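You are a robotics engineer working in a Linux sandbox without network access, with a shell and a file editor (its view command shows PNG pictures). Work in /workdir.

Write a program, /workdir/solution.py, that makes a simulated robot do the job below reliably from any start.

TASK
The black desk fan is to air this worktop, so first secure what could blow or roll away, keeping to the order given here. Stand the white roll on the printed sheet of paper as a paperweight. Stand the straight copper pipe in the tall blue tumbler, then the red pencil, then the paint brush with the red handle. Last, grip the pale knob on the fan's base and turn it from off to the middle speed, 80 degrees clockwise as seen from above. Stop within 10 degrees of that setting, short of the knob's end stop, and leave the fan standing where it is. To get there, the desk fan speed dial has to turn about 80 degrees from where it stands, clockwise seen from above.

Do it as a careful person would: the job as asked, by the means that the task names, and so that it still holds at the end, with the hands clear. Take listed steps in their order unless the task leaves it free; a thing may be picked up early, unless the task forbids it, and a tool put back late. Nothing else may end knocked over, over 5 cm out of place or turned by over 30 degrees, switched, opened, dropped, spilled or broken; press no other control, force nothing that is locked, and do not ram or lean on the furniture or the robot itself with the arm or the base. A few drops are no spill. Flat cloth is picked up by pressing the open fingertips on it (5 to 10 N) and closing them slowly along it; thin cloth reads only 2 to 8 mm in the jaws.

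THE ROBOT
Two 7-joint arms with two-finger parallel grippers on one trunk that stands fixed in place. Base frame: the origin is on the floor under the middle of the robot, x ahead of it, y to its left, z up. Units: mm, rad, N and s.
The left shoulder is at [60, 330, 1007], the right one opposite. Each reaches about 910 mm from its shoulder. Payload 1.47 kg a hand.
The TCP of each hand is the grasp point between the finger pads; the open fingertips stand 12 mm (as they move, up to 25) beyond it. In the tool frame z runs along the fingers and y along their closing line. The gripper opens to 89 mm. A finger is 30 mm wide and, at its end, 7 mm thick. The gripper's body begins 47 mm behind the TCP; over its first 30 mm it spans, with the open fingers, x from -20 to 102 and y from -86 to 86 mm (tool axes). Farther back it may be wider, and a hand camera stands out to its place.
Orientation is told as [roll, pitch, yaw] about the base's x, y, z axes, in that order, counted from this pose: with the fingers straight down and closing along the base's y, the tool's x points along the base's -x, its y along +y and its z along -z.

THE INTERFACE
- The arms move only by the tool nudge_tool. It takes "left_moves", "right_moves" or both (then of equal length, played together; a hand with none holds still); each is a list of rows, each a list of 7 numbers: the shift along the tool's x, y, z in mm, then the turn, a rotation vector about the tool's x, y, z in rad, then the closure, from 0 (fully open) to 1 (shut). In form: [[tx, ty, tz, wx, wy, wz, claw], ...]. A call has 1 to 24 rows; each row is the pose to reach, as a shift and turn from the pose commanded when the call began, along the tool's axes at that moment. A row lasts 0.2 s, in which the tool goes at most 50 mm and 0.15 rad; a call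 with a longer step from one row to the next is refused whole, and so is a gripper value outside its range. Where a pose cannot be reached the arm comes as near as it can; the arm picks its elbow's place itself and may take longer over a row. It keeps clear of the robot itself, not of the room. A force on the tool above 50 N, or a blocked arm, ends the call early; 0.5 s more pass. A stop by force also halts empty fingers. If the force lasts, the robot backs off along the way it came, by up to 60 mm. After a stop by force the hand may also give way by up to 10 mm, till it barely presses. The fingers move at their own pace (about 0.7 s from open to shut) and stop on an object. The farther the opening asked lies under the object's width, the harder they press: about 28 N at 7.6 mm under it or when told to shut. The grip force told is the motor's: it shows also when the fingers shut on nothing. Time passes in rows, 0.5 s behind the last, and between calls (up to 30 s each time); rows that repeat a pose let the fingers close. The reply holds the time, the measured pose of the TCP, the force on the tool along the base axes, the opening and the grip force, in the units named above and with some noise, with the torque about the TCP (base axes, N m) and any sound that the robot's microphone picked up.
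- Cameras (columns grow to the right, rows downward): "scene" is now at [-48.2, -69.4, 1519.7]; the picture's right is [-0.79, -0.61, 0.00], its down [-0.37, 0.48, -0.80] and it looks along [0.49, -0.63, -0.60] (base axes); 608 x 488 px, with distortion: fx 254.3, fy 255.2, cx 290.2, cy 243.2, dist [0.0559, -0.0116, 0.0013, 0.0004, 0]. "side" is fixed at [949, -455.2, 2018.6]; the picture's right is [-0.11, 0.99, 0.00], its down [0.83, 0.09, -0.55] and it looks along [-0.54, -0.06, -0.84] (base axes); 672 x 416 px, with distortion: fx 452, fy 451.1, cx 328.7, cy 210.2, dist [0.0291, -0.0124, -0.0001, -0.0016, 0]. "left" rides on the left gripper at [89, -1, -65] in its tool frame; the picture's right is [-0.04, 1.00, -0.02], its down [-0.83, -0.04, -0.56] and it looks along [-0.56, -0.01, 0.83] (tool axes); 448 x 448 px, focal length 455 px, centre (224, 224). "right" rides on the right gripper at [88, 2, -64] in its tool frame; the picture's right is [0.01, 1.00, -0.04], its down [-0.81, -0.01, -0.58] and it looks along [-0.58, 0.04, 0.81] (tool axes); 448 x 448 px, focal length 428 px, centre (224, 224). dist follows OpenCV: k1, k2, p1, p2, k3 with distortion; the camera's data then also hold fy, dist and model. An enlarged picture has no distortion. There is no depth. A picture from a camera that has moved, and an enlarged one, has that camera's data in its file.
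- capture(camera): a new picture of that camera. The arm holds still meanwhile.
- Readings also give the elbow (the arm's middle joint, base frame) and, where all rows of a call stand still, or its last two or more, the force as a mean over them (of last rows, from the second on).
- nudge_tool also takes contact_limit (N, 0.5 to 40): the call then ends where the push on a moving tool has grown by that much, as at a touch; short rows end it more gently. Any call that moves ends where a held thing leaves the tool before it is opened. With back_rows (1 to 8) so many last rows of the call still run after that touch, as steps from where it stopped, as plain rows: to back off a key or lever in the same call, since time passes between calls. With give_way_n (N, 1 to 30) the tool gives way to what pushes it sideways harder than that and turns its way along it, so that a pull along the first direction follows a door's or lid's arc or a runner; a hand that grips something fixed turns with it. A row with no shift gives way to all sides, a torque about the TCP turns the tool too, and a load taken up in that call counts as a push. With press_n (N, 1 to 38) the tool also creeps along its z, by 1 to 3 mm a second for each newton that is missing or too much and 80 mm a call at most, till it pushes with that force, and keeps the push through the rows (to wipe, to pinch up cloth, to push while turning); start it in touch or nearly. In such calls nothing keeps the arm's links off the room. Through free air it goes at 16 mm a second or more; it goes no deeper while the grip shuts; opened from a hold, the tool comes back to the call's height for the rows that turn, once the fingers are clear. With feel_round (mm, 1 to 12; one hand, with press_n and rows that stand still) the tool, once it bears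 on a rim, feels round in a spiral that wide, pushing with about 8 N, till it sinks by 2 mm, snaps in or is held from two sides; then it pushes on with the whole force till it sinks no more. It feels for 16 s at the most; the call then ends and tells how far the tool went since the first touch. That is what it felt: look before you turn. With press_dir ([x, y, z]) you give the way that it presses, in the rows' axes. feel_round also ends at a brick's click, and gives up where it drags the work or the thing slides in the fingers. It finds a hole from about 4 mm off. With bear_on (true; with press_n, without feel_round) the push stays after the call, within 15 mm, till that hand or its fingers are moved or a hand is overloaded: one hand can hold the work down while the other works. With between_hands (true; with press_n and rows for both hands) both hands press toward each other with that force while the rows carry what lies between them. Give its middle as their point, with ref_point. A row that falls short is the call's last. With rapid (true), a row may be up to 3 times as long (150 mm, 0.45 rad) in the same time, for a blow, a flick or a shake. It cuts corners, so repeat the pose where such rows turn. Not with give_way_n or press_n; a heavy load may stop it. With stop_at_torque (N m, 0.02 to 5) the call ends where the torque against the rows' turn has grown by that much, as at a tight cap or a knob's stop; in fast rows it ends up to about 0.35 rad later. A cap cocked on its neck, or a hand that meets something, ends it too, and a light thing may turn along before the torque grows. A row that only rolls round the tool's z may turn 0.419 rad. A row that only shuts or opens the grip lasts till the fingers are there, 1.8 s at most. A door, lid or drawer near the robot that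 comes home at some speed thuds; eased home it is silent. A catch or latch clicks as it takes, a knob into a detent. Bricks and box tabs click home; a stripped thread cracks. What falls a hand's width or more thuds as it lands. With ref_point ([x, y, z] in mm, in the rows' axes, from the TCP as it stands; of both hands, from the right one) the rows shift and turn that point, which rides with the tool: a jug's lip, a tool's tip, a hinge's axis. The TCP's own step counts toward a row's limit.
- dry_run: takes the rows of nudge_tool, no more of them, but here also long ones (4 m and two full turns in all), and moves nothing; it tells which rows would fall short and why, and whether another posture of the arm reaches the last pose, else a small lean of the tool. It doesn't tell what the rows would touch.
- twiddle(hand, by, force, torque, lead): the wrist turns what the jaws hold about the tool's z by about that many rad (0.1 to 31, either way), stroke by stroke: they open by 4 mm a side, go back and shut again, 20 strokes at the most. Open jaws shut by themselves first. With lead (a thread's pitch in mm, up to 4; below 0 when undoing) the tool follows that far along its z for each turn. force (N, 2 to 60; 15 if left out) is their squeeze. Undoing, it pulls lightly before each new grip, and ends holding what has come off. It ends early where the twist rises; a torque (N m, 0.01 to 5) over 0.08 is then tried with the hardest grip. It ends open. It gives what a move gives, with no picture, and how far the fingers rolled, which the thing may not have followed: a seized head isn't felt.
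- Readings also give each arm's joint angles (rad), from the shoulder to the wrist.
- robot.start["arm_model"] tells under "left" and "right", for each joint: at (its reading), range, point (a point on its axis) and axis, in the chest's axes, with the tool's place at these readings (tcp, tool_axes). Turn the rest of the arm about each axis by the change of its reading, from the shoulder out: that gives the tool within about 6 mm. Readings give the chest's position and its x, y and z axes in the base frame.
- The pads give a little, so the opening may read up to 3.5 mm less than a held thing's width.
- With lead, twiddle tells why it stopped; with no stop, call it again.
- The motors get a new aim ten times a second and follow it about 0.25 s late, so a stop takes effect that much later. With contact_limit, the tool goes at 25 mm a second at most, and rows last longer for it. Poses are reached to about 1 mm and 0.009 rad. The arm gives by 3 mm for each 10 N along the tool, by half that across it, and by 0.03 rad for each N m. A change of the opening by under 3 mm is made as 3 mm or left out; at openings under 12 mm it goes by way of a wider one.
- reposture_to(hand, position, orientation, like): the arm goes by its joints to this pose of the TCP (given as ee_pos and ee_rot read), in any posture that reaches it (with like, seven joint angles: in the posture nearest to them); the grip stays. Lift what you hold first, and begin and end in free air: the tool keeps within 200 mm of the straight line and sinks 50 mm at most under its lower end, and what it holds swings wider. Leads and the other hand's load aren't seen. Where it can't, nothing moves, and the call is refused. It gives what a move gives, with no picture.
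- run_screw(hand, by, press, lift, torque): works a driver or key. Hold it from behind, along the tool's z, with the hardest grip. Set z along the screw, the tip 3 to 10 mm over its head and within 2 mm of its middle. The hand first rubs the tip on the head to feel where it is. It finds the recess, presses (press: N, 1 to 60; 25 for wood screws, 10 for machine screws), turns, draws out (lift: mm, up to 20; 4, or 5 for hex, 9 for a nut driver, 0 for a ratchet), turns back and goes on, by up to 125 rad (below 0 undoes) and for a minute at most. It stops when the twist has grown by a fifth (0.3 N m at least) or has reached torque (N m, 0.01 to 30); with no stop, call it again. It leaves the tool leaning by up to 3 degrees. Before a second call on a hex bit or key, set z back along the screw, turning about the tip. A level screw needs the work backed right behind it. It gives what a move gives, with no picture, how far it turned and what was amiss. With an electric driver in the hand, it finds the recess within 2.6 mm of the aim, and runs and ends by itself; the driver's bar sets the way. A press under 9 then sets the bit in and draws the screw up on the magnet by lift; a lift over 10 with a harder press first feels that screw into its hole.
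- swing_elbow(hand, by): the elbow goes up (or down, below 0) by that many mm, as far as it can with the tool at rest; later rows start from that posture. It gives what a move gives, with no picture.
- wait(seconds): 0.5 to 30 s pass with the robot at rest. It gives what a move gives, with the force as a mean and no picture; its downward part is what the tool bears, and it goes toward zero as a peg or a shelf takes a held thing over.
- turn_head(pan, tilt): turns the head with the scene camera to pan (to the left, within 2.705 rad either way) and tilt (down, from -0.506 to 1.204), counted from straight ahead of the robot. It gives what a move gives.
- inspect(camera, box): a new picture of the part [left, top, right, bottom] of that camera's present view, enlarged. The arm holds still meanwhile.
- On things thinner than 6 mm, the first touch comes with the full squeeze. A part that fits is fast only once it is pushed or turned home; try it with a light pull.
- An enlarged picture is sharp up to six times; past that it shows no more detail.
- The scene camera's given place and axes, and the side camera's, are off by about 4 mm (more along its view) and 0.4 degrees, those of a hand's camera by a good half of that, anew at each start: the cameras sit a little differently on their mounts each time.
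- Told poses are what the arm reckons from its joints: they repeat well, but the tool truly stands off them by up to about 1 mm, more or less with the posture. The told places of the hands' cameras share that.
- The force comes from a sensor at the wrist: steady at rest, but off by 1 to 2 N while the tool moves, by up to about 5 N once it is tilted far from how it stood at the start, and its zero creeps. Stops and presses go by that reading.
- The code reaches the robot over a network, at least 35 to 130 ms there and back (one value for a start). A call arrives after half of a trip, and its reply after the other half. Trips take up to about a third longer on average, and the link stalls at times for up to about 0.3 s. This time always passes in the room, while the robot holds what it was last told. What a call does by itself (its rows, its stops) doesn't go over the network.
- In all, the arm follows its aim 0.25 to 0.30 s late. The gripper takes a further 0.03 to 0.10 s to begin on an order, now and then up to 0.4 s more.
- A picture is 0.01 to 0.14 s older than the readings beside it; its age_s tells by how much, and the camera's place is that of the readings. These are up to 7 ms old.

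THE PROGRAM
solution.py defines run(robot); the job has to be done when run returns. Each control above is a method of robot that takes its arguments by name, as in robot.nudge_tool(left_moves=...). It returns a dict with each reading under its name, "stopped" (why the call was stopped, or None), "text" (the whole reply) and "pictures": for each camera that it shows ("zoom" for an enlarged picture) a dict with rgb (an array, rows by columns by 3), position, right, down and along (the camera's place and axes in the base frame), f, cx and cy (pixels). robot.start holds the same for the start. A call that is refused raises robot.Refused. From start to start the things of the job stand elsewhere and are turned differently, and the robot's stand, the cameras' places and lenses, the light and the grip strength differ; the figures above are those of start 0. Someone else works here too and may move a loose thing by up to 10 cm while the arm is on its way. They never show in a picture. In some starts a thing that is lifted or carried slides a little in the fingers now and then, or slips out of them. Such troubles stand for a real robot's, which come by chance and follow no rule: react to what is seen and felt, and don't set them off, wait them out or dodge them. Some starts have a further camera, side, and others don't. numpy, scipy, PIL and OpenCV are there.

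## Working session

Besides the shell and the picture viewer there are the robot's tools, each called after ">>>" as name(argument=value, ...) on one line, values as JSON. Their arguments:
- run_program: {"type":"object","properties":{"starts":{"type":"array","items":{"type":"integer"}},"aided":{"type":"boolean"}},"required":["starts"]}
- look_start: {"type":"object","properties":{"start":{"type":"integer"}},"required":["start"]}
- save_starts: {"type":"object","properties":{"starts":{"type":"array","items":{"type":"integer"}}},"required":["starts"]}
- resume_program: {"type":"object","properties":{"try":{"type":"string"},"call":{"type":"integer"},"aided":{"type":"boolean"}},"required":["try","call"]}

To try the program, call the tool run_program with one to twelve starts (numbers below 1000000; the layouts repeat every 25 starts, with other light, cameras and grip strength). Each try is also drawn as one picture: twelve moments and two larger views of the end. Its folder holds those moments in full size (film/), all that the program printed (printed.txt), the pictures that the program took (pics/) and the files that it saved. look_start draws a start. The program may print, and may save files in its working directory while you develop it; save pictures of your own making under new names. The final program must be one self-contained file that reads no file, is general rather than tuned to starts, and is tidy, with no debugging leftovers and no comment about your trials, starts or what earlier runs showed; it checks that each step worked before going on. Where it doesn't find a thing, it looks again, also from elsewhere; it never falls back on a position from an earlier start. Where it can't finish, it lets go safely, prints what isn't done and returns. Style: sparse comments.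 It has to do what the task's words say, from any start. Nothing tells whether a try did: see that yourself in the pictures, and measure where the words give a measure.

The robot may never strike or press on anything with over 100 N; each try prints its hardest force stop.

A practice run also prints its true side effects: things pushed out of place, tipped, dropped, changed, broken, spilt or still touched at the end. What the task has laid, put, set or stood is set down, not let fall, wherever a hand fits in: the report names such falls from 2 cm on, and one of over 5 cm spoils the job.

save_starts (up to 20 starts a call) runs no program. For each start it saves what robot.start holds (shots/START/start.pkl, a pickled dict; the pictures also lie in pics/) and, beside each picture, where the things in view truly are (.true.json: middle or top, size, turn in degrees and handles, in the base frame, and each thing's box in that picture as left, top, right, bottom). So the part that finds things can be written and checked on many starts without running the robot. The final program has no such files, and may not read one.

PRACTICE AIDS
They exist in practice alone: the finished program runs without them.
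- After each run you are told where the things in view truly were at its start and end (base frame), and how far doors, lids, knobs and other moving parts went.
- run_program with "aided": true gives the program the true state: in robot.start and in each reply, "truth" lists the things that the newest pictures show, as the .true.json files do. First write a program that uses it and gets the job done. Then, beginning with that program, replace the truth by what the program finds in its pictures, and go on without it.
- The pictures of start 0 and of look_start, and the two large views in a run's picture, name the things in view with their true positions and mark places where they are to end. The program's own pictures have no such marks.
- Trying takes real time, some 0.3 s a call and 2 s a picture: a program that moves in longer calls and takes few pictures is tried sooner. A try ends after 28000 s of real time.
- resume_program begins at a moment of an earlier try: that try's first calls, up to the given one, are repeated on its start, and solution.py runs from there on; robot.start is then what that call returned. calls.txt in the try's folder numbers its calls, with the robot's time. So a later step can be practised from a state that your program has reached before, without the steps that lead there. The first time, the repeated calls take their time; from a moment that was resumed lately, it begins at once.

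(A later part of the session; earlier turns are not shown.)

```bash
cd /workdir && md5sum solution.py && wc -l src/*.py
```

```text
7477be9fdacf1a68656af6c89774e4f9  solution.py
  128 src/a_geometry.py
  106 src/b_body.py
  185 src/c_world.py
  384 src/d_motion.py
   28 src/e_stereo.py
  314 src/f_vision.py
  255 src/g_plan.py
  181 src/h_look.py
  276 src/i_job.py
 1857 total
```

```bash
cd /workdir && cat src/g_plan.py
```

```text
# ---------------------------------------------------------------- choosing grips and places

PAD = np.array([[x, 0, -z] for x in np.linspace(-15, 15, 31) for z in range(37)], float)
HOVER = 55.0
RELAY_COST = 3.0
ON_SIDE_COST = 2.0
FALL_COST = 0.05
# Where along a rod it may be gripped and how wide it is there, as shares of its size, and the cost.
PLAIN_GRIPS = [(along, 1, 0) for along in (-0.38, -0.2, 0, 0.2, 0.38)]
BRUSH_GRIPS = [(-0.3, 1, 0), (-0.19, 1, 0), (-0.42, 1, 2), (0.12, 0.4, 0), (0.36, 0.6, 1)]
# How far off the tumbler's axis a rod's lower end is put, as a share of its width, and its outward lean in degrees.
SEATING = {"pipe": (0.06, 8.5), "pencil": (0.17, 4.5), "brush": (0.19, -4.5)}


@dataclass
class Grip:
    """The tool's pose and the gripped point in the thing's frame. Jaws set on with a skew swing it into line."""
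    pose: np.ndarray
    point: np.ndarray
    width: float
    cost: float
    opening: float = FULL_GAP
    skew: float = 0.0

    def swung(self, pose, share=1.0):
        return turned_about(pose, apply(pose, self.point), UP * self.skew * share)

    def on(self, pose):
        return self.swung(pose) @ self.pose

    def sagged(self, angle):
        """The grip after the thing's long end has sunk between the pads."""
        return replace(self, pose=turned_about(self.pose, self.point, angle * unit(np.cross(UP, self.point))))


@dataclass
class Pick:
    arm: Arm
    thing: Thing
    grip: Grip
    posture: np.ndarray
    cost: float
    relay: np.ndarray = None


@dataclass
class Seat:
    """Where a rod is let go: the tool's pose and the rod's lower end, in the tumbler's frame."""
    tumbler: Thing
    pose: np.ndarray
    end: np.ndarray


def opening_for(thing, skew=0.0, play=26.0):
    return min(FULL_GAP, (thing.size[1] + 22 * abs(np.sin(skew))) / np.cos(skew) + play)


def release_gap(rod):
    return rod.size[1] + (20 if rod.name == "brush" else 6)


def lowest_corner(axes, gap):
    return ((PAD + tip_length(gap) * UP) @ axes[2]).min()


def low_grip(axes, width, height):
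    """The pose in which the pads just reach the ground and bear on a low thing at the origin."""
    pad, lowest = (PAD + tip_length(width) * UP) @ axes.T, lowest_corner(axes, width)
    x, y, _ = pad[pad[:, 2] < lowest + height].mean(0)
    return pose_of([-x, -y, -lowest], axes)


def end_for_end(roll):
    return pose_of(roll.size * UP, turn([np.pi, 0, 0]))


def roll_grips(roll):
    """Grips near its top. A fallen roll may also be taken by its foot, to be laid the other way round."""
    _, width, height = roll.size
    point, ends = (height - 24) * UP, [np.eye(4)] + [end_for_end(roll)] * roll.fallen
    azimuths = range(-30, 31, 10) if roll.fallen else range(0, 360, 15)
    tilts = range(30, 91, 15) if roll.fallen else (0, 20, 40, 50, 60, 70, 80)
    for end, azimuth, tilt, camera_up in product(ends, azimuths, tilts, (False, True)):
        axes = tool_axes(rad(azimuth), rad(tilt), camera_up)
        cost = (azimuth / 25 if roll.fallen else tilt / 80) ** 2
        yield Grip(end @ pose_of(point - 5 * axes[:, 2], axes), apply(end, point), width, cost)


def rod_grips(rod):
    length, width, height = rod.size
    places = BRUSH_GRIPS if rod.name == "brush" else PLAIN_GRIPS
    for (along, across, cost), tilt, camera_up in product(places, range(-60, 61, 15), (False, True)):
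        point = np.array([along * length, 0, 0])
        pose = low_grip(tool_axes(0.0, rad(tilt), camera_up), across * width, height)
        yield Grip(shifted(pose, point), point, across * width, cost + (tilt / 60) ** 4)


def grips_for(world, thing, skew, play):
    """Those grips at that skew that do not swing the thing against another."""
    opening, shares = opening_for(thing, skew, play), np.linspace(0, 1, 6 if skew else 1)
    for grip, angle in product(rod_grips(thing) if thing.name in RODS else roll_grips(thing), {skew, -skew}):
        tilt = np.arccos(np.clip(-grip.on(thing.pose)[2, 2], -1, 1))
        grip = replace(grip, opening=opening, skew=angle, cost=grip.cost + 30 * (skew * tilt) ** 2)
        swing = [replace(thing, pose=grip.swung(thing.pose, share)).balls() for share in shares]
        room = [(world.distance(balls[:, :3], [thing.name]) - balls[:, 3]).min() for balls in swing]
        if min(room) >= min(room[0], 3):
            yield grip


def pick_way(goal):
    """From the grip up along the pads, then back to where the hand's camera sees the place."""
    up = unit(UP - goal[2, 1] * goal[:3, 1])
    return [goal] + [shifted(goal, HOVER * up - back * goal[:3, 2]) for back in (0, 25, 50, 75)]


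def placing_way(goal):
    """Covers the empty hand's way out, and ends over the place."""
    way = pick_way(goal)
    return way[::-1] + way[1:2]


def pick_costs(arm, thing, poses, grips):
    ways = [pick_way(grip.on(pose)) for pose in poses for grip in grips]
    costs, postures = arm.track(ways, grips[0].opening, [thing.name], tries=8)
    costs = costs.reshape(len(poses), -1) + [grip.cost for grip in grips]
    return costs, postures.reshape(len(poses), -1, 7)


def sheet_places(world, roll):
    offsets = np.array([[0, 0, 0], [-25, 0, 0], [25, 0, 0], [-50, 0, 0], [50, 0, 0], [0, -20, 0], [0, 20, 0]])
    feet = apply(world.things["sheet"].pose, offsets)
    costs = norm(offsets) / 12 + np.maximum(0, roll.size[0] / 2 + 8 - world.distance(feet, ["roll"]))
    return [pose_of(foot, turn(UP * yaw)) for foot in feet for yaw in rad(range(0, 360, 30))], np.repeat(costs, 12)


def spare_places(body, thing):
    """Poses in which the thing can be put down; in some of them a fallen roll stays on its side."""
    world, places = body.world, []
    for room in (28, 15, 5):
        spots = world.spots(room + 10, [thing.name])
        spots = spots[world.reach(spots) < 800]
        if len(spots) and len(places) < 30:
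            laid = [thing.at(spot, body.rng.uniform(0, 2 * np.pi)) for spot in body.rng.choice(spots, 400)]
            laid = [other.on_side() if thing.fallen and k % 3 else other for k, other in enumerate(laid)]
            places += [other.pose for other in laid if world.spare(other.footprint(), [thing.name]).min() > room]
    return places[:90]


def seat_for(arm, rod, grip, side):
    """The deepest seat toward that side at which the hand stays clear of the tumbler. The brush goes handle first."""
    tumbler, (off_axis, lean) = arm.world.things["tumbler"], SEATING[rod.name]
    side = side * [1, 0.6 if rod.name == "brush" else 1, 0]
    offset, flip = off_axis * tumbler.size[1] * side, turn(UP * np.pi * (rod.name != "brush" and grip.point[0] > 0))
    upright = pose_of(offset, turn(rad(lean) * np.cross(UP, side)) @ turn([0, np.pi / 2, 0]))
    tool = upright @ pose_of(-rod.size * [1, 0, 1] / 2, flip) @ grip.pose
    balls, heights = hand_balls(release_gap(rod), arm.camera), np.arange(tumbler.size[2] + 80, 9, -2.0)
    centres = tumbler.foot + apply(tool, balls[:, :3]) + heights[:, None, None] * UP
    clear = (tumbler.distance(centres) - balls[:, 3]).min(1) > 3
    lift = heights[max(np.cumprod(clear).sum() - 1, 0)] * UP
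    return Seat(tumbler, shifted(tool, lift), offset + lift)


def seats_for(arm, rod, grip):
    return [seat_for(arm, rod, grip, side) for side in np.r_[heading(rad(range(0, 360, 45))), np.zeros((1, 3))]]


def highest_release(rod, tumbler):
    """With its lower end no higher than this, the rod's middle lies well under the rim."""
    return tumbler.size[2] - rod.size[0] / 2 - 15


def seat_cost(seat, rod, tumbler):
    return FALL_COST * seat.end[2] if seat.end[2] < highest_release(rod, tumbler) else np.inf


def seat_way(seat, yaw):
    """From the seat up, over to the tumbler's axis, and out of its mouth."""
    rim = seat.tumbler.size[2]
    ends = [*np.linspace(seat.end, [*seat.end[:2], rim - 38], 3), (rim - 15) * UP, (rim + 30) * UP]
    return [pose_of(seat.tumbler.foot, turn(UP * yaw)) @ shifted(seat.pose, end - seat.end) for end in ends]


def goal_cost(arm, thing, grip):
    if thing.name == "roll":
        places, costs = sheet_places(arm.world, thing)
        ways = [pick_way(place @ grip.pose) for place in places]
        return (arm.track(ways, FULL_GAP, ["roll"], tries=8)[0] + costs).min()
    tumbler = arm.world.things["tumbler"]
    seat = seat_for(arm, thing, grip, heading(np.pi))
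    camera_up = seat.pose[2, 0] > 0
    cost = seat_cost(seat, thing, tumbler) + 0.7 * camera_up
    if np.isinf(cost):
        return cost
    ways = [seat_way(seat, yaw) for yaw in rad(range(0, 360, 20))]
    return cost + arm.track(ways, release_gap(thing), [thing.name, "tumbler"], tries=8)[0].min()


def goal_costs(arm, thing, grips):
    """Grips that differ only by a turn about the upright share their cost."""
    keys = [tuple(np.round([*grip.pose[2], *grip.pose[:3, 3] @ grip.pose[:3, [0, 2]]], 2)) for grip in grips]
    costs = {key: goal_cost(arm, thing, grip) for key, grip in dict(zip(keys, grips)).items()}
    return np.array([costs[key] for key in keys])


def best_pick(body, thing, grips):
    """The grip that gets the thing to its goal, or else to a place from where another one does."""
    picking = {arm: [part[0] for part in pick_costs(arm, thing, [thing.pose], grips)] for arm in body.arms}
    ending = {arm: goal_costs(arm, thing, grips) for arm in body.arms}
    picks = [Pick(arm, thing, grip, posture, cost) for arm in body.arms
             for grip, posture, cost in zip(grips, picking[arm][1], picking[arm][0] + ending[arm])]
    best = min(picks, key=lambda pick: pick.cost)
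    own = np.array([grip.cost for grip in grips])
    square = [replace(grip, skew=0.0, opening=opening_for(thing)) for grip in grips]
    places = spare_places(body, thing)
    if not places or best.cost < min((costs + own).min() for costs in ending.values()) + RELAY_COST:
        return best
    onward = np.full(len(places), np.inf)
    for arm in body.arms:
        chosen = np.argsort(ending[arm] + own)[:5]
        costs = pick_costs(arm, thing, places, [square[k] for k in chosen])[0]
        onward = np.minimum(onward, (costs + ending[arm][chosen]).min(1))
    onward += [ON_SIDE_COST * (1 - place[2, 2]) for place in places]
    for arm in body.arms:
        chosen = np.argsort(picking[arm][0])[:4]
        costs = pick_costs(arm, thing, places, [square[k] for k in chosen])[0] + picking[arm][0][chosen]
        costs = costs / 2 + onward[:, None] + RELAY_COST
        place, k = np.unravel_index(np.argmin(costs), costs.shape)
        if costs[place, k] < best.cost:
            best = Pick(arm, thing, grips[chosen[k]], picking[arm][1][chosen[k]], costs[place, k], places[place])
    return best


def plan_pick(body, thing):
    """In a tight spot, the jaws open less or are set on with a skew. At worst, a fallen roll is stood on its top."""
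    either_way = [thing] + [replace(thing, pose=thing.pose @ end_for_end(thing))] * thing.fallen
    for same, (skew, play) in product(either_way, ((0, 26), (0, 13), (18, 14), (35, 16), (50, 18))):
        grips = list(grips_for(body.world, same, rad(skew), play))
        if grips and np.isfinite((pick := best_pick(body, same, grips)).cost):
            return pick
    raise NoWay(f"no arm can take the {thing.name} to its place")


def off_knob(pose):
    return shifted(pose, 10 * UP - 50 * pose[:3, 2])


def knob_ways(knob, angle, first_azimuth):
    """Ways back from the end of a clockwise stroke to its start, each with a step away at both ends."""
    width, _, height = knob.size
    ways = []
    for tilt, camera_up, azimuth in product(range(45, 86, 10), (False, True), range(first_azimuth, 360, 10)):
        grip = shifted(low_grip(tool_axes(rad(azimuth), rad(tilt), camera_up), width, height / 2), knob.foot + 3 * UP)
        arc = [turned_about(grip, knob.foot, -UP * part) for part in np.linspace(angle, 0, 7)]
        ways.append([off_knob(arc[0]), *arc, off_knob(grip)])
    return ways
```

```bash
cd /workdir && cat src/i_job.py
```

```text
# ---------------------------------------------------------------- handling things

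KNOB_TURN = rad(80)
KNOB_TORQUE = 0.8
SAG = rad(4.5)
TRIES = 10


def check_place(arm, thing, least):
    """Glance at the thing. Where a close look has already cleared up a doubt, less of it need show."""
    doubts = sum(norm(place - thing.middle) < 12 for place in arm.world.doubted)
    if shown_share(arm.picture(), thing, granted=600) < least / 3 ** doubts:
        arm.world.doubted.append(thing.middle)
        raise Trouble(f"the {thing.name} is no longer where it was seen")


def grasp(pick):
    arm, thing, grip = pick.arm, pick.thing, pick.grip
    goal, hover = pick_way(grip.on(thing.pose))[:2]
    arm.go(pick.posture, grip.opening)
    check_place(arm, thing, 0.7)
    arm.move(hover)
    check_place(arm, thing, 0.6)
    with arm.leaving_by(hover):
        if thing.name in RODS:
            # Open fingers are shorter, so they touch down lower than they close.
            shorter = lowest_corner(goal[:3, :3], arm.gap) - lowest_corner(goal[:3, :3], grip.width)
            over = arm.lower(shifted(goal, -shorter * UP), 5)
            if over > 4:
                raise Trouble(f"a finger met something at the {thing.name}")
            arm.move(shifted(goal, (max(over, -2) + 1) * UP))
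        elif arm.feel(goal) and arm.pose[2, 3] > goal[2, 3] + 6:
            raise Trouble(f"a finger met the {thing.name}")
        arm.jaws(0)
        if abs(arm.gap - grip.width) > 0.25 * grip.width + 4:
            arm.jaws(grip.opening)
            raise Trouble(f"the jaws did not close on the {thing.name} as they should")
        arm.load = replace(arm.world.things.pop(thing.name), pose=np.linalg.inv(grip.pose))
    arm.check_load()


def set_down(arm, places, extras=0.0):
    if not places:
        raise NoWay(f"there is no room to put the {arm.load.name} down")
    opening = opening_for(arm.load)
    ways = [placing_way(place @ np.linalg.inv(arm.load.pose)) for place in places]
    *way_out, goal, hover = ways[arm.body.approach({arm: ways}, opening, extras=extras)[1]]
    with arm.leaving_by(hover, way_out[0]):
        if arm.lower(goal, 7) < -6 and arm.load.name == "roll":
            # It has not touched down, so its foot has swung into line with the fingers.
            arm.load = replace(arm.load, pose=end_for_end(arm.load))
        arm.check_load()
        arm.jaws(opening)
        arm.forget_load()


def take(body, name):
    """Pick the thing up with a grip that gets it to its goal, putting it down in between where need be."""
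    for _ in range(3):
        pick = plan_pick(body, find(body, name))
        grasp(pick)
        if pick.relay is None:
            return pick
        set_down(pick.arm, [pick.relay] * 4)
    raise Trouble(f"no grip on the {name} gets it to its place")


def free_hands(body):
    for arm in body.arms:
        if arm.load:
            arm.jaws(0)
            if arm.gap < EMPTY_GAP:
                arm.forget_load()
            else:
                set_down(arm, spare_places(body, arm.carried))


def seating_cost(rod, seat, yaw, clutter):
    """A rod goes where the floor is bare, and close to the others while the brush is still to come."""
    off_end = ((FLOOR * seat.tumbler.size) @ turn(UP * yaw) - seat.end)[:, :2]
    extent = np.minimum(rod.size[:0:-1], 30) / 2
    under, around = [np.average(clutter, weights=np.exp(-norm(off_end / (extent + wider)) ** 2)) for wider in (4, 20)]
    leaves_room = (rod.name != "brush") * (5 * around + 2 * seat.end[:2].any())
    return FALL_COST * seat.end[2] + 12 * under - leaves_room


def seats_in_turn(pick, seat, yaw, clutter):
    """That seat, then others within reach and unlike those before; some allow for the rod having sagged in the grip."""
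    arm, rod = pick.arm, pick.arm.load
    seats = [other for sag in (0, SAG) for other in seats_for(arm, rod, pick.grip.sagged(sag))]
    costs = arm.track([seat_way(other, yaw) for other in seats], release_gap(rod), ["tumbler"], tries=1)[0]
    costs += [seating_cost(rod, other, yaw, clutter) for other in seats]
    yield seat
    for _ in range(min(7, np.isfinite(costs).sum())):
        costs += [12 * np.exp(-(angle_between(other.pose, seat.pose) / rad(2.5)) ** 2) for other in seats]
        seat = seats[np.argmin(costs)]
        yield seat


def try_seat(arm, seat, yaw, most_short):
    """Lower the held rod toward the seat; tells whether it went far enough to be let go."""
    rod, tumbler, way = arm.load, seat.tumbler, seat_way(seat, yaw)
    arm.feel(*way[-2::-1])
    short = arm.pose[2, 3] - way[0][2, 3]
    with arm.leaving_by(*[pose for pose in way if pose[2, 3] > arm.pose[2, 3]]):
        arm.check_load()
        if seat.end[2] + short > tumbler.size[2] - 25:
            raise Trouble(f"the {rod.name} met the tumbler's rim")
        if short > most_short or seat.end[2] + short > highest_release(rod, tumbler):
            return False
        check_place(arm, tumbler, 0.5)
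        arm.jaws(release_gap(rod))
        arm.load = None
        if rod.size[0] > tumbler.size[2]:
            arm.world.things[rod.name] = Thing("block", tumbler.pose, np.r_[tumbler.size[:2], rod.size[0]] + 15)
        return True


def insert(pick, clutter):
    arm, rod, tumbler = pick.arm, pick.arm.load, pick.arm.world.things["tumbler"]
    options = list(product(seats_for(arm, rod, pick.grip), rad(range(0, 360, 20))))
    ways, costs = [seat_way(*option) for option in options], [seating_cost(rod, *option, clutter) for option in options]
    best, yaw = options[arm.body.approach({arm: ways}, release_gap(rod), ["tumbler"], costs)[1]]
    try:
        for attempt, seat in enumerate(seats_in_turn(pick, best, yaw, clutter)):
            if try_seat(arm, seat, yaw, 15 + 9 * attempt):
                return
        raise Trouble(f"the {rod.name} does not go down into the tumbler")
    except Trouble:
        # The tumbler may have been moved, so the rod is put aside well clear of it.
        with arm.world.keeping_off(tumbler, [160, 160, 0]):
            free_hands(arm.body)
        raise


def approach_knob(body, angle, opening):
    """Bring a hand before the knob for the longest part of the turn that it can manage."""
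    parts = np.sign(angle) * np.unique(np.minimum(abs(angle), rad([16, 21, 28, 42, 100])))[::-1]
    for part, first_azimuth in product(parts, (0, 5)):
        ways = knob_ways(body.world.things["knob"], part, first_azimuth)
        with suppress(NoWay):
            arm, k = body.approach(dict.fromkeys(body.arms, ways), opening, ["knob"])
            return arm, ways[k][-2], part
    raise NoWay("no arm can turn the knob")


def stroke(body, angle):
    """Grip the knob and turn it clockwise by at most the angle."""
    knob = body.world.things["knob"]
    opening = knob.size[0] + 20
    arm, grip, part = approach_knob(body, angle, opening)
    try:
        if arm.feel(grip) and norm((arm.pose - grip)[:3, 3]) > 3:
            raise Trouble("a finger met the fan")
        arm.jaws(0)
        if abs(arm.gap - knob.size[0]) > 7:
            raise Trouble("the jaws did not close on the knob")
        start, steps = arm.pose, np.linspace(0, part, int(abs(part) / 0.065) + 2)[1:]
        arc = [turned_about(start, knob.foot, -UP * step) for step in steps]
        arm.follow(arc, stop_at_torque=KNOB_TORQUE, contact_limit=15)
        knob.pose = turned_about(knob.pose, knob.foot, UP * turn_vector(arm.pose[:3, :3] @ start[:3, :3].T))
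    finally:
        arm.jaws(opening)
        arm.line(off_knob(arm.pose), pace=15)


# ---------------------------------------------------------------- the job

class Job:
    def __init__(self, robot):
        self.body = Body(robot)
        self.world = self.body.world
        self.before = {}
        self.handled = set()
        self.knob_off = None

    def get_ready(self):
        if self.world.level is None:
            for arm in self.body.arms:
                arm.rise()
        survey(self.body)
        feel_level(self.body)

    def weigh_sheet_down(self):
        if "roll" in self.handled:
            find(self.body, "roll")
        find(self.body, "sheet")
        self.handled.add("roll")
        arm = take(self.body, "roll").arm
        set_down(arm, *sheet_places(self.world, arm.load))
        roll, sheet = find(self.body, "roll"), find(self.body, "sheet")
        off_middle = np.abs(apply(np.linalg.inv(sheet.pose), roll.foot))
        if roll.fallen or (off_middle > (sheet.size - roll.size) / 2)[:2].any():
            raise Trouble("the roll does not stand on the sheet")

    def look_inside(self):
        pictures = []
        tumbler = find(self.body, "tumbler", pictures)
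        return max(pictures, key=lambda picture: unit(picture.eye - tumbler.foot)[2]), tumbler

    def stand_in_tumbler(self, name):
        inside = self.look_inside()
        before = self.before.setdefault(name, mouth_view(*inside))
        try:
            pick = take(self.body, name)
        except Missing:
            if name in self.handled or shows_more(before, mouth_view(*inside)):
                return
            raise
        insert(pick, floor_clutter(*inside))
        self.handled.add(name)
        if not shows_more(before, mouth_view(*self.look_inside())):
            raise Trouble(f"the {name} does not show in the tumbler")

    def read_knob(self):
        """Look at the knob till a view agrees with another, or with how far the hand has turned it."""
        pictures, knobs = [], [] if self.knob_off is None else [self.world.things["knob"]]
        for _ in range(5):
            knob = find(self.body, "knob", pictures)
            for other in knobs:
                apart = wrapped(other.yaw - knob.yaw, np.pi)
                if abs(apart) < rad(4) and norm(other.foot - knob.foot) < 10:
                    return knob.at((knob.foot + other.foot) / 2, knob.yaw + apart / 2)
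            knobs.append(knob)
        raise Trouble("the knob's setting cannot be read")

    def turn_to_go(self):
        """At off, the knob's ridge points the way that the fan faces."""
        knob, fan = self.read_knob(), self.world.things["fan"]
        if self.knob_off is None:
            self.knob_off = fan.yaw + wrapped(knob.yaw - fan.yaw, np.pi)
        facing = self.knob_off if abs(wrapped(self.knob_off - fan.yaw)) < rad(20) else fan.yaw
        fan = replace(fan, size=np.full(3, knob.size[0] / KNOB_SHARE)).at([*knob.foot[:2], self.world.level], facing)
        self.world.things.update(fan=fan, knob=knob)
        return wrapped(knob.yaw - self.knob_off + KNOB_TURN - rad(20), np.pi) + rad(20)

    def set_knob(self):
        for _ in range(8):
            angle = self.turn_to_go()
            if abs(angle) < rad(5):
                return
            stroke(self.body, angle)
        raise Trouble("the knob does not stay at the middle speed")

    def persist(self, step):
        """Whatever goes wrong, the step starts over with empty hands and a new look."""
        self.body.wariness = 1.0
        for tries_left in reversed(range(TRIES)):
            try:
                free_hands(self.body)
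                return step()
            except Exception as trouble:
                if isinstance(trouble, Missing) or not tries_left:
                    raise
                if isinstance(trouble, NoWay):
                    self.body.wariness /= 2

    def run(self):
        steps = [("find the worktop", self.get_ready), ("stand the roll on the sheet", self.weigh_sheet_down),
                 *[(f"stand the {name} in the tumbler", partial(self.stand_in_tumbler, name)) for name in RODS],
                 ("turn the knob to the middle speed", self.set_knob)]
        try:
            while steps:
                self.persist(steps[0][1])
                steps.pop(0)
        except Exception as trouble:
            print(f"Stopped because {trouble}. Not done: {', '.join(title for title, _ in steps)}.")
        for arm in self.body.arms:
            try:
                self.persist(arm.park)
            except Exception as trouble:
                print(f"The {arm.side} arm is not drawn back, because {trouble}.")


def run(robot):
    Job(robot).run()
```

```bash
cd /workdir && cat src/d_motion.py
```

```text
# ---------------------------------------------------------------- moving an arm

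PARKED = np.array([0, -0.35, 0, 0.6, 0, 1.2, 0])
JOINT_WEIGHTS = np.array([1, 1, 0.7, 0.7, 0.4, 0.4, 0.2])
# Clearances go in fives: links from the room, hand from things, hand over the worktop, arm from itself, from the rest.
AMPLE_ROOM = np.array([100.0, 30, 2, 6, 30])
TRAVEL_ROOM = np.array([45.0, 25, 25, 5, 25])
LINK_MARGIN = 14.0
UNSEEN_TOP = 1440.0
UNCHARTED_HEIGHT = 250.0
TOUCH = 4.0
EMPTY_GAP = 4.0


class Picture:
    def __init__(self, data):
        self.rgb, self.f = np.asarray(data["rgb"], np.uint8), data["f"]
        self.eye = np.asarray(data["position"], float)
        self.axes = turn(turn_vector(np.c_[data["right"], data["down"], data["along"]]))
        self.lens = np.array([[self.f, 0, data["cx"] - 0.5], [0, self.f, data["cy"] - 0.5], [0, 0, 1]])
        self.shape = self.rgb.shape[:2]
        self.hidden = np.zeros(self.shape, np.uint8)
        self.grey = None

    def pixels(self):
        return np.indices(self.shape)[::-1].reshape(2, -1).T

    def depth(self, points):
        return (points - self.eye) @ self.axes[:, 2]

    def project(self, points):
        seen = (points - self.eye) @ self.axes @ self.lens.T
        return seen[..., :2] / np.maximum(seen[..., 2:], 1)

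    def shows(self, points, border=0):
        pixels = self.project(points)
        inside = (pixels >= border) & (pixels < np.array(self.shape[::-1]) - 1 - border)
        return inside.all(-1) & (self.depth(points) > 20)

    def rays(self, pixels):
        return np.c_[pixels, np.ones(len(pixels))] @ np.linalg.inv(self.lens).T @ self.axes.T

    def on_level(self, pixels, level):
        rays = self.rays(pixels)
        return self.eye + rays * (level - self.eye[2]) / np.minimum(rays[:, 2:], -1e-3)

    def cover(self, points):
        hull = cv2.convexHull(np.round(self.project(points) * 8).astype(np.int32))
        return cv2.fillConvexPoly(np.zeros(self.shape, np.uint8), hull, 1, shift=3)

    def hide(self, centres, radii):
        shell = unit([d for d in product((-1, 0, 1), repeat=3) if any(d)])
        for centre, radius in zip(centres, radii):
            if self.depth(centre) > radius + 25:
                self.hidden |= self.cover(centre + shell * radius * 1.15)

    def balance(self, world):
        """Take the worktop's grey from this picture, if enough of it shows."""
        points = self.on_level(self.pixels()[::97], world.level)
        sights = self.eye + np.linspace(0, 1, 40)[:, None, None] * (points - self.eye)
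        bare = (world.spare(points) > 5) & (world.distance(sights).min(0) > 10) & (self.hidden.ravel()[::97] == 0)
        if bare.mean() > 0.06:
            self.grey = np.median(self.rgb.reshape(-1, 3)[::97][bare], 0).astype(np.float32) + 0.1
        return bare.mean() > 0.06


class Body:
    def __init__(self, robot):
        self.robot, self.readings, self.rng = robot, dict(robot.start), np.random.default_rng(0)
        chains = [Chain(robot.start, side) for side in SIDES]
        self.world = World([chain.shoulder for chain in chains])
        self.arms = [Arm(self, side, chain) for side, chain in zip(SIDES, chains)]
        self.wariness = 1.0

    def call(self, control, **arguments):
        try:
            reply = getattr(self.robot, control)(**arguments)
        except self.robot.Refused as refusal:
            raise Refusal(f"{control} was refused: {refusal}") from None
        self.readings.update(reply)
        return reply

    def approach(self, ways, gap, skip=(), extras=0.0):
        """Bring an arm to the last pose of the cheapest way; returns the arm and that way's index."""
        options = []
        for arm, own in ways.items():
            costs, postures = arm.track(own, gap, skip)
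            options += [(cost, arm, k, postures[k]) for k, cost in enumerate(costs + extras) if np.isfinite(cost)]
        for _, arm, k, posture in sorted(options, key=lambda option: option[0])[:9:4]:
            with suppress(NoWay):
                arm.go(posture, gap)
                return arm, k
        raise NoWay("no arm gets there")


def joint_distance(a, b):
    return norm((a - b) * JOINT_WEIGHTS)


class Router:
    """Joins two postures by straight ways of the joints. A load stays low and over the worktop, within the leeway."""

    def __init__(self, arm, goal, leeway, caution):
        self.arm, self.world, self.ends = arm, arm.world, np.array([arm.q, goal])
        room = self.room(self.ends)
        self.end_room, self.midway_room = np.minimum(room - 1.5, 0.7 * caution * room), caution * TRAVEL_ROOM
        self.most_stray = self.strays(self.ends).max(0) + leeway

    def room(self, q):
        return self.arm.room(q, self.arm.gap, self.arm.load, other_q=None)

    def strays(self, q):
        """For each posture, how far the load is toward the worktop's edge and up."""
        if not self.arm.load:
            return np.zeros((len(q), 2))
        middle = (self.arm.chain.pose(q) @ np.r_[self.arm.load.middle, 1])[:, :3]
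        return np.maximum(np.c_[-self.world.inland(middle), middle[:, 2] - self.world.level], [-90, 0])

    def fits(self, q):
        """Away from the way's ends, more clearance is wanted."""
        wanted = (self.end_room + 0.6 * self.midway_room * joint_distance(q[:, None], self.ends)[..., None]).min(1)
        roomy = self.room(q) >= np.minimum(wanted, self.midway_room)
        return roomy.all(1) & (self.strays(q) <= self.most_stray).all(1)

    def clear(self, a, b):
        q = np.linspace(a, b, int(np.abs(a - b).max() / 0.035) + 2)
        return self.fits(q[::6]).all() and self.fits(q).all()

    def extend(self, paths, via):
        for k in sorted({0, np.argmin([joint_distance(path[-1], via) for path in paths])}):
            if self.clear(paths[k][-1], via):
                paths.append(paths[k] + [via])
                return True
        return False

    def shorten(self, path):
        if len(path) == 1:
            return []
        k = next(k for k in reversed(range(len(path))) if k == 1 or self.clear(path[0], path[k]))
        return [path[k]] + self.shorten(path[k:])

    def vias(self):
        """Postures to try: those by which the arm came, then random ones."""
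        chain, rng = self.arm.chain, self.arm.rng
        yield from reversed(self.arm.trail)
        for spread in (0.15, 0.3, 0.6, 0.2, 1.0, 0.4):
            vias = rng.dirichlet([0.7, 0.7, 2 * spread], 300) @ [*self.ends, PARKED] + rng.normal(0, spread, (300, 7))
            vias = np.clip(vias, chain.low + 0.15, chain.high - 0.15)
            vias = vias[self.fits(vias) & (vias[:, 3] > 0.55)]
            yield from vias[np.argsort(joint_distance(vias[:, None], self.ends).sum(1))][:80]

    def route(self):
        start, goal = self.ends
        if self.clear(start, goal):
            return [goal]
        out, back = [[start]], [[goal]]
        for via in self.vias():
            if self.extend(out, via) & self.extend(back, via):
                return self.shorten(out[-1] + back[-1][-2::-1])
        return []


class Arm:
    def __init__(self, body, side, chain):
        self.body, self.world, self.rng, self.side, self.chain = body, body.world, body.rng, side, chain
        picture = Picture(body.readings["pictures"][side])
        self.camera = np.linalg.inv(self.pose) @ pose_of(picture.eye, picture.axes)
        self.frame = picture.shape
        self.mount_error = None
        self.grey = np.full(3, 85, np.float32)
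        self.closure = 0.0
        self.load = None
        self.trail = []

    def reading(self, name):
        return np.array(self.body.readings[f"{self.side}_{name}"], float)

    @property
    def q(self):
        return self.reading("joint angles")

    @property
    def gap(self):
        return float(self.reading("finger_gap"))

    @property
    def pose(self):
        axes = Rotation.from_euler("xyz", self.reading("ee_rot")).as_matrix() @ FINGERS_DOWN
        return pose_of(self.reading("ee_pos"), axes)

    @property
    def carried(self):
        """The load in the base frame."""
        return replace(self.load, pose=self.pose @ self.load.pose)

    @property
    def other(self):
        return next(arm for arm in self.body.arms if arm is not self)

    def balls(self, q=None):
        centres, radii = self.chain.balls(np.atleast_2d(self.q if q is None else q), hand_balls(self.gap, self.camera))
        return centres[0], radii

    def room(self, q, gap, load=None, skip=(), other_q=PARKED):
        """For each posture, the five clearances beyond the safety margins. The hand may touch the skipped things."""
        hand = hand_balls(gap, self.camera)
        centres, radii = self.chain.balls(q, hand if load is None else np.r_[hand, load.balls()])
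        links, padded, margin = len(ARM_BALLS), radii.copy(), LINK_MARGIN * (1 + self.body.wariness) / 2
        padded[:links] += margin
        padded[links:links + len(hand) - FINGER_BALLS] += 4
        if self.world.level is None:
            over = beside = np.maximum(centres[..., 2] - UNSEEN_TOP, self.world.by_trunk(centres)) - padded
        else:
            over = centres[..., 2] - self.world.level - padded + 2
            beside = np.c_[self.world.distance(centres[:, :links]),
                           self.world.distance(centres[:, links:], skip)] - padded
            beside[:, ELBOW_BALLS] -= margin
            uncharted = np.maximum(over - UNCHARTED_HEIGHT * self.body.wariness, self.world.charted(centres) - radii)
            beside = np.minimum(beside, uncharted)

        def gaps(a, b):
            return ball_gaps(centres[:, a], radii[a], centres[:, b], radii[b])

        rest = np.r_[np.column_stack(self.other.balls(other_q)), TRUNK_BALLS]
        return np.c_[np.minimum(beside[:, 3:links].min(1), over[:, 7:links].min(1)),
                     beside[:, links:].min(1),
                     over[:, links:].min(1),
                     np.minimum(gaps(slice(18, None), slice(0, 8)), gaps(slice(links, None), slice(8, 17))) - 5,
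                     ball_gaps(centres, radii, rest[:, :3], rest[:, 3]) - 15]

    def track(self, ways, gap, skip=(), tries=10):
        """For each series of tool poses: its cost (inf if it can't be followed) and the posture at its last pose."""
        ways = np.asarray(ways)
        costs, postures = np.full(len(ways), np.inf), np.zeros((len(ways), 7))
        wrists = ways[:, 0, :3, 3] - 247 * ways[:, 0, :3, 2]
        index = np.repeat(np.flatnonzero(norm(wrists - self.chain.shoulder) < 722), tries)
        q = self.chain.guesses(ways[index, 0], self.rng)
        q[::tries] = self.q
        room, strain = np.ones(len(q)), np.zeros(len(q))
        for k in range(ways.shape[1]):
            onward, reached = self.chain.solve(q, ways[index, k], 8 if k else 30)
            stride = np.abs(onward - q).max(1) * (k > 0)
            good = reached & (stride < 0.6)
            if not good.any():
                return costs, postures
            room[good] = np.minimum(room[good], (self.room(onward[good], gap, None, skip) / AMPLE_ROOM).min(1))
            strain = np.maximum(strain, self.chain.strain(onward) + 3 * stride ** 2)
            index, q, room, strain = [each[good & (room >= 0)] for each in (index, onward, room, strain)]
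        efforts = strain + 2 * (1 - room) ** 3 + 0.15 * joint_distance(q, self.q)
        for k in np.argsort(-efforts):
            costs[index[k]], postures[index[k]] = efforts[k], q[k]
        return costs, postures

    def reposture(self, goal, splits=3):
        pose = self.chain.pose(goal)
        try:
            reply = self.body.call("reposture_to", hand=self.side, position=pose[:3, 3].tolist(),
                                   orientation=roll_pitch_yaw(pose[:3, :3]), like=goal.tolist())
        except Refusal:
            if not splits:
                raise NoWay("the arm finds no way") from None
            for leg in ((self.q + goal) / 2, goal):
                self.reposture(leg, splits - 1)
            return
        if reply["stopped"]:
            raise Trouble(f"the arm was stopped: {reply['stopped']}")
        if norm(self.balls()[0] - self.balls(goal)[0]).max() > 45:
            raise NoWay("the arm took another posture than planned")

    def swing(self, goal):
        """Go straight by the joints. The arm may stray within a leg, so legs are short where there is little room."""
        q = np.linspace(self.q, goal, 101)[1:]
        room = self.room(q, self.gap, self.load)[:, :2].min(1)
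        legs = np.cumsum(joint_distance(self.q, q[0]) / np.interp(room, [0, 100], [0.1, 0.35]))
        for k in np.searchsorted(legs, np.linspace(0, legs[-1], int(legs[-1]) + 2)[1:]):
            self.reposture(q[k])

    def travel(self, goal):
        for leeway, caution in [(45, 1), (150, 0.8)] * bool(self.load) + [(np.inf, 1), (np.inf, 0.75), (np.inf, 0.5)]:
            route = Router(self, goal, leeway, caution).route()
            self.trail = (self.trail + route)[-30:]
            for q in route:
                self.swing(q)
            if route:
                return
        raise NoWay("no clear way for the arm")

    def park(self):
        if norm(self.pose[:3, 3] - self.chain.pose(PARKED)[:3, 3]) > 20:
            self.travel(PARKED)

    def go(self, goal, gap):
        self.other.park()
        if not self.load and abs(self.gap - gap) > 3:
            self.jaws(gap)
        self.travel(goal)

    def rise(self):
        """Draw the arm up over its shoulder before anything has been seen."""
        raised = PARKED.copy()
        raised[0], raised[6] = self.chain.sense * bearing(self.pose[:3, 3] - self.chain.shoulder), 0.8 * self.q[6]
        self.swing(raised)
        self.swing(PARKED)

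    def follow(self, poses, **options):
        """Pass through the poses, one row each; tells why the arm stopped early."""
        for first in range(0, len(poses), 24):
            part = np.array(poses[first:first + 24])
            rows = [[*map(float, step[:3, 3]), *map(float, turn_vector(step[:3, :3])), self.closure]
                    for step in np.linalg.inv(self.pose) @ part]
            stopped = self.body.call("nudge_tool", **{f"{self.side}_moves": rows}, **options)["stopped"]
            if stopped or norm(self.pose[:3, 3] - part[-1, :3, 3]) > 8:
                return stopped or "it fell short"
        return None

    def line(self, *goals, pace=25.0, **options):
        poses = [self.pose]
        for goal in goals:
            steps = max(norm((goal - poses[-1])[:3, 3]) / pace, angle_between(poses[-1], goal) / 0.1)
            poses += between(poses[-1], goal, int(steps) + 1)
        return self.follow(poses[1:], **options)

    def move(self, *goals, **options):
        stopped = self.line(*goals, **options)
        if stopped:
            raise Trouble(f"the hand was stopped: {stopped}")

    def feel(self, *goals, pace=5.0):
        return self.line(*goals, pace=pace, contact_limit=TOUCH)

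    def lower(self, goal, doubt):
        """Sink till something is touched, slowly near the goal; tells how far over it the hand stopped."""
        if not self.feel(shifted(goal, doubt * UP)):
            self.feel(shifted(goal, -doubt * UP), pace=1.2)
        return self.pose[2, 3] - goal[2, 3]

    @contextmanager
    def leaving_by(self, *poses):
        try:
            yield
        finally:
            self.line(*poses, pace=15)

    def jaws(self, gap):
        self.closure = float(np.clip(1 - gap / FULL_GAP, 0, 1))
        self.body.call("nudge_tool", **{f"{self.side}_moves": [[0, 0, 0, 0, 0, 0, self.closure]] * 3})

    def forget_load(self):
        """The load is gone from the hand: expect it on the worktop below."""
        thing, self.load = self.carried, None
        below = [*thing.middle[:2], self.world.level]
        if thing.fallen:
            self.world.things[thing.name] = thing.at(below, bearing(thing.pose[:3, 2])).on_side()
        else:
            self.world.things[thing.name] = thing.at(below, thing.yaw)

    def check_load(self):
        if self.gap < EMPTY_GAP:
            raise Trouble(f"the {self.load.name} slipped out of the fingers")

    def picture(self, zoom=1):
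        if zoom == 1:
            data = self.body.call("capture", camera=self.side)["pictures"][self.side]
        else:
            box = [int(size * (1 + sign / zoom) / 2) for sign in (-1, 1) for size in self.frame[::-1]]
            data = self.body.call("inspect", camera=self.side, box=box)["pictures"]["zoom"]
        picture = Picture(data)
        if self.mount_error is not None:
            picture.eye = picture.eye + picture.axes[:, :2] @ self.mount_error
        for arm in self.body.arms:
            picture.hide(*arm.balls())
        picture.hide(TRUNK_BALLS[:, :3], TRUNK_BALLS[:, 3])
        finger = np.array(list(product((-18, 18), (-1.5, 9), (2.5, -40)))) + [0, self.gap / 2, tip_length(self.gap)]
        for sign in (-1, 1):
            picture.hidden |= picture.cover(apply(self.pose, finger * [1, sign, 1]))
        if self.load:
            picture.hidden |= picture.cover(apply(self.pose, self.load.corners()))
        picture.grey = self.grey
        if self.world.worktop and picture.balance(self.world):
            self.grey = picture.grey
        return picture

    def aim(self, camera):
        return camera @ np.linalg.inv(self.camera)
```

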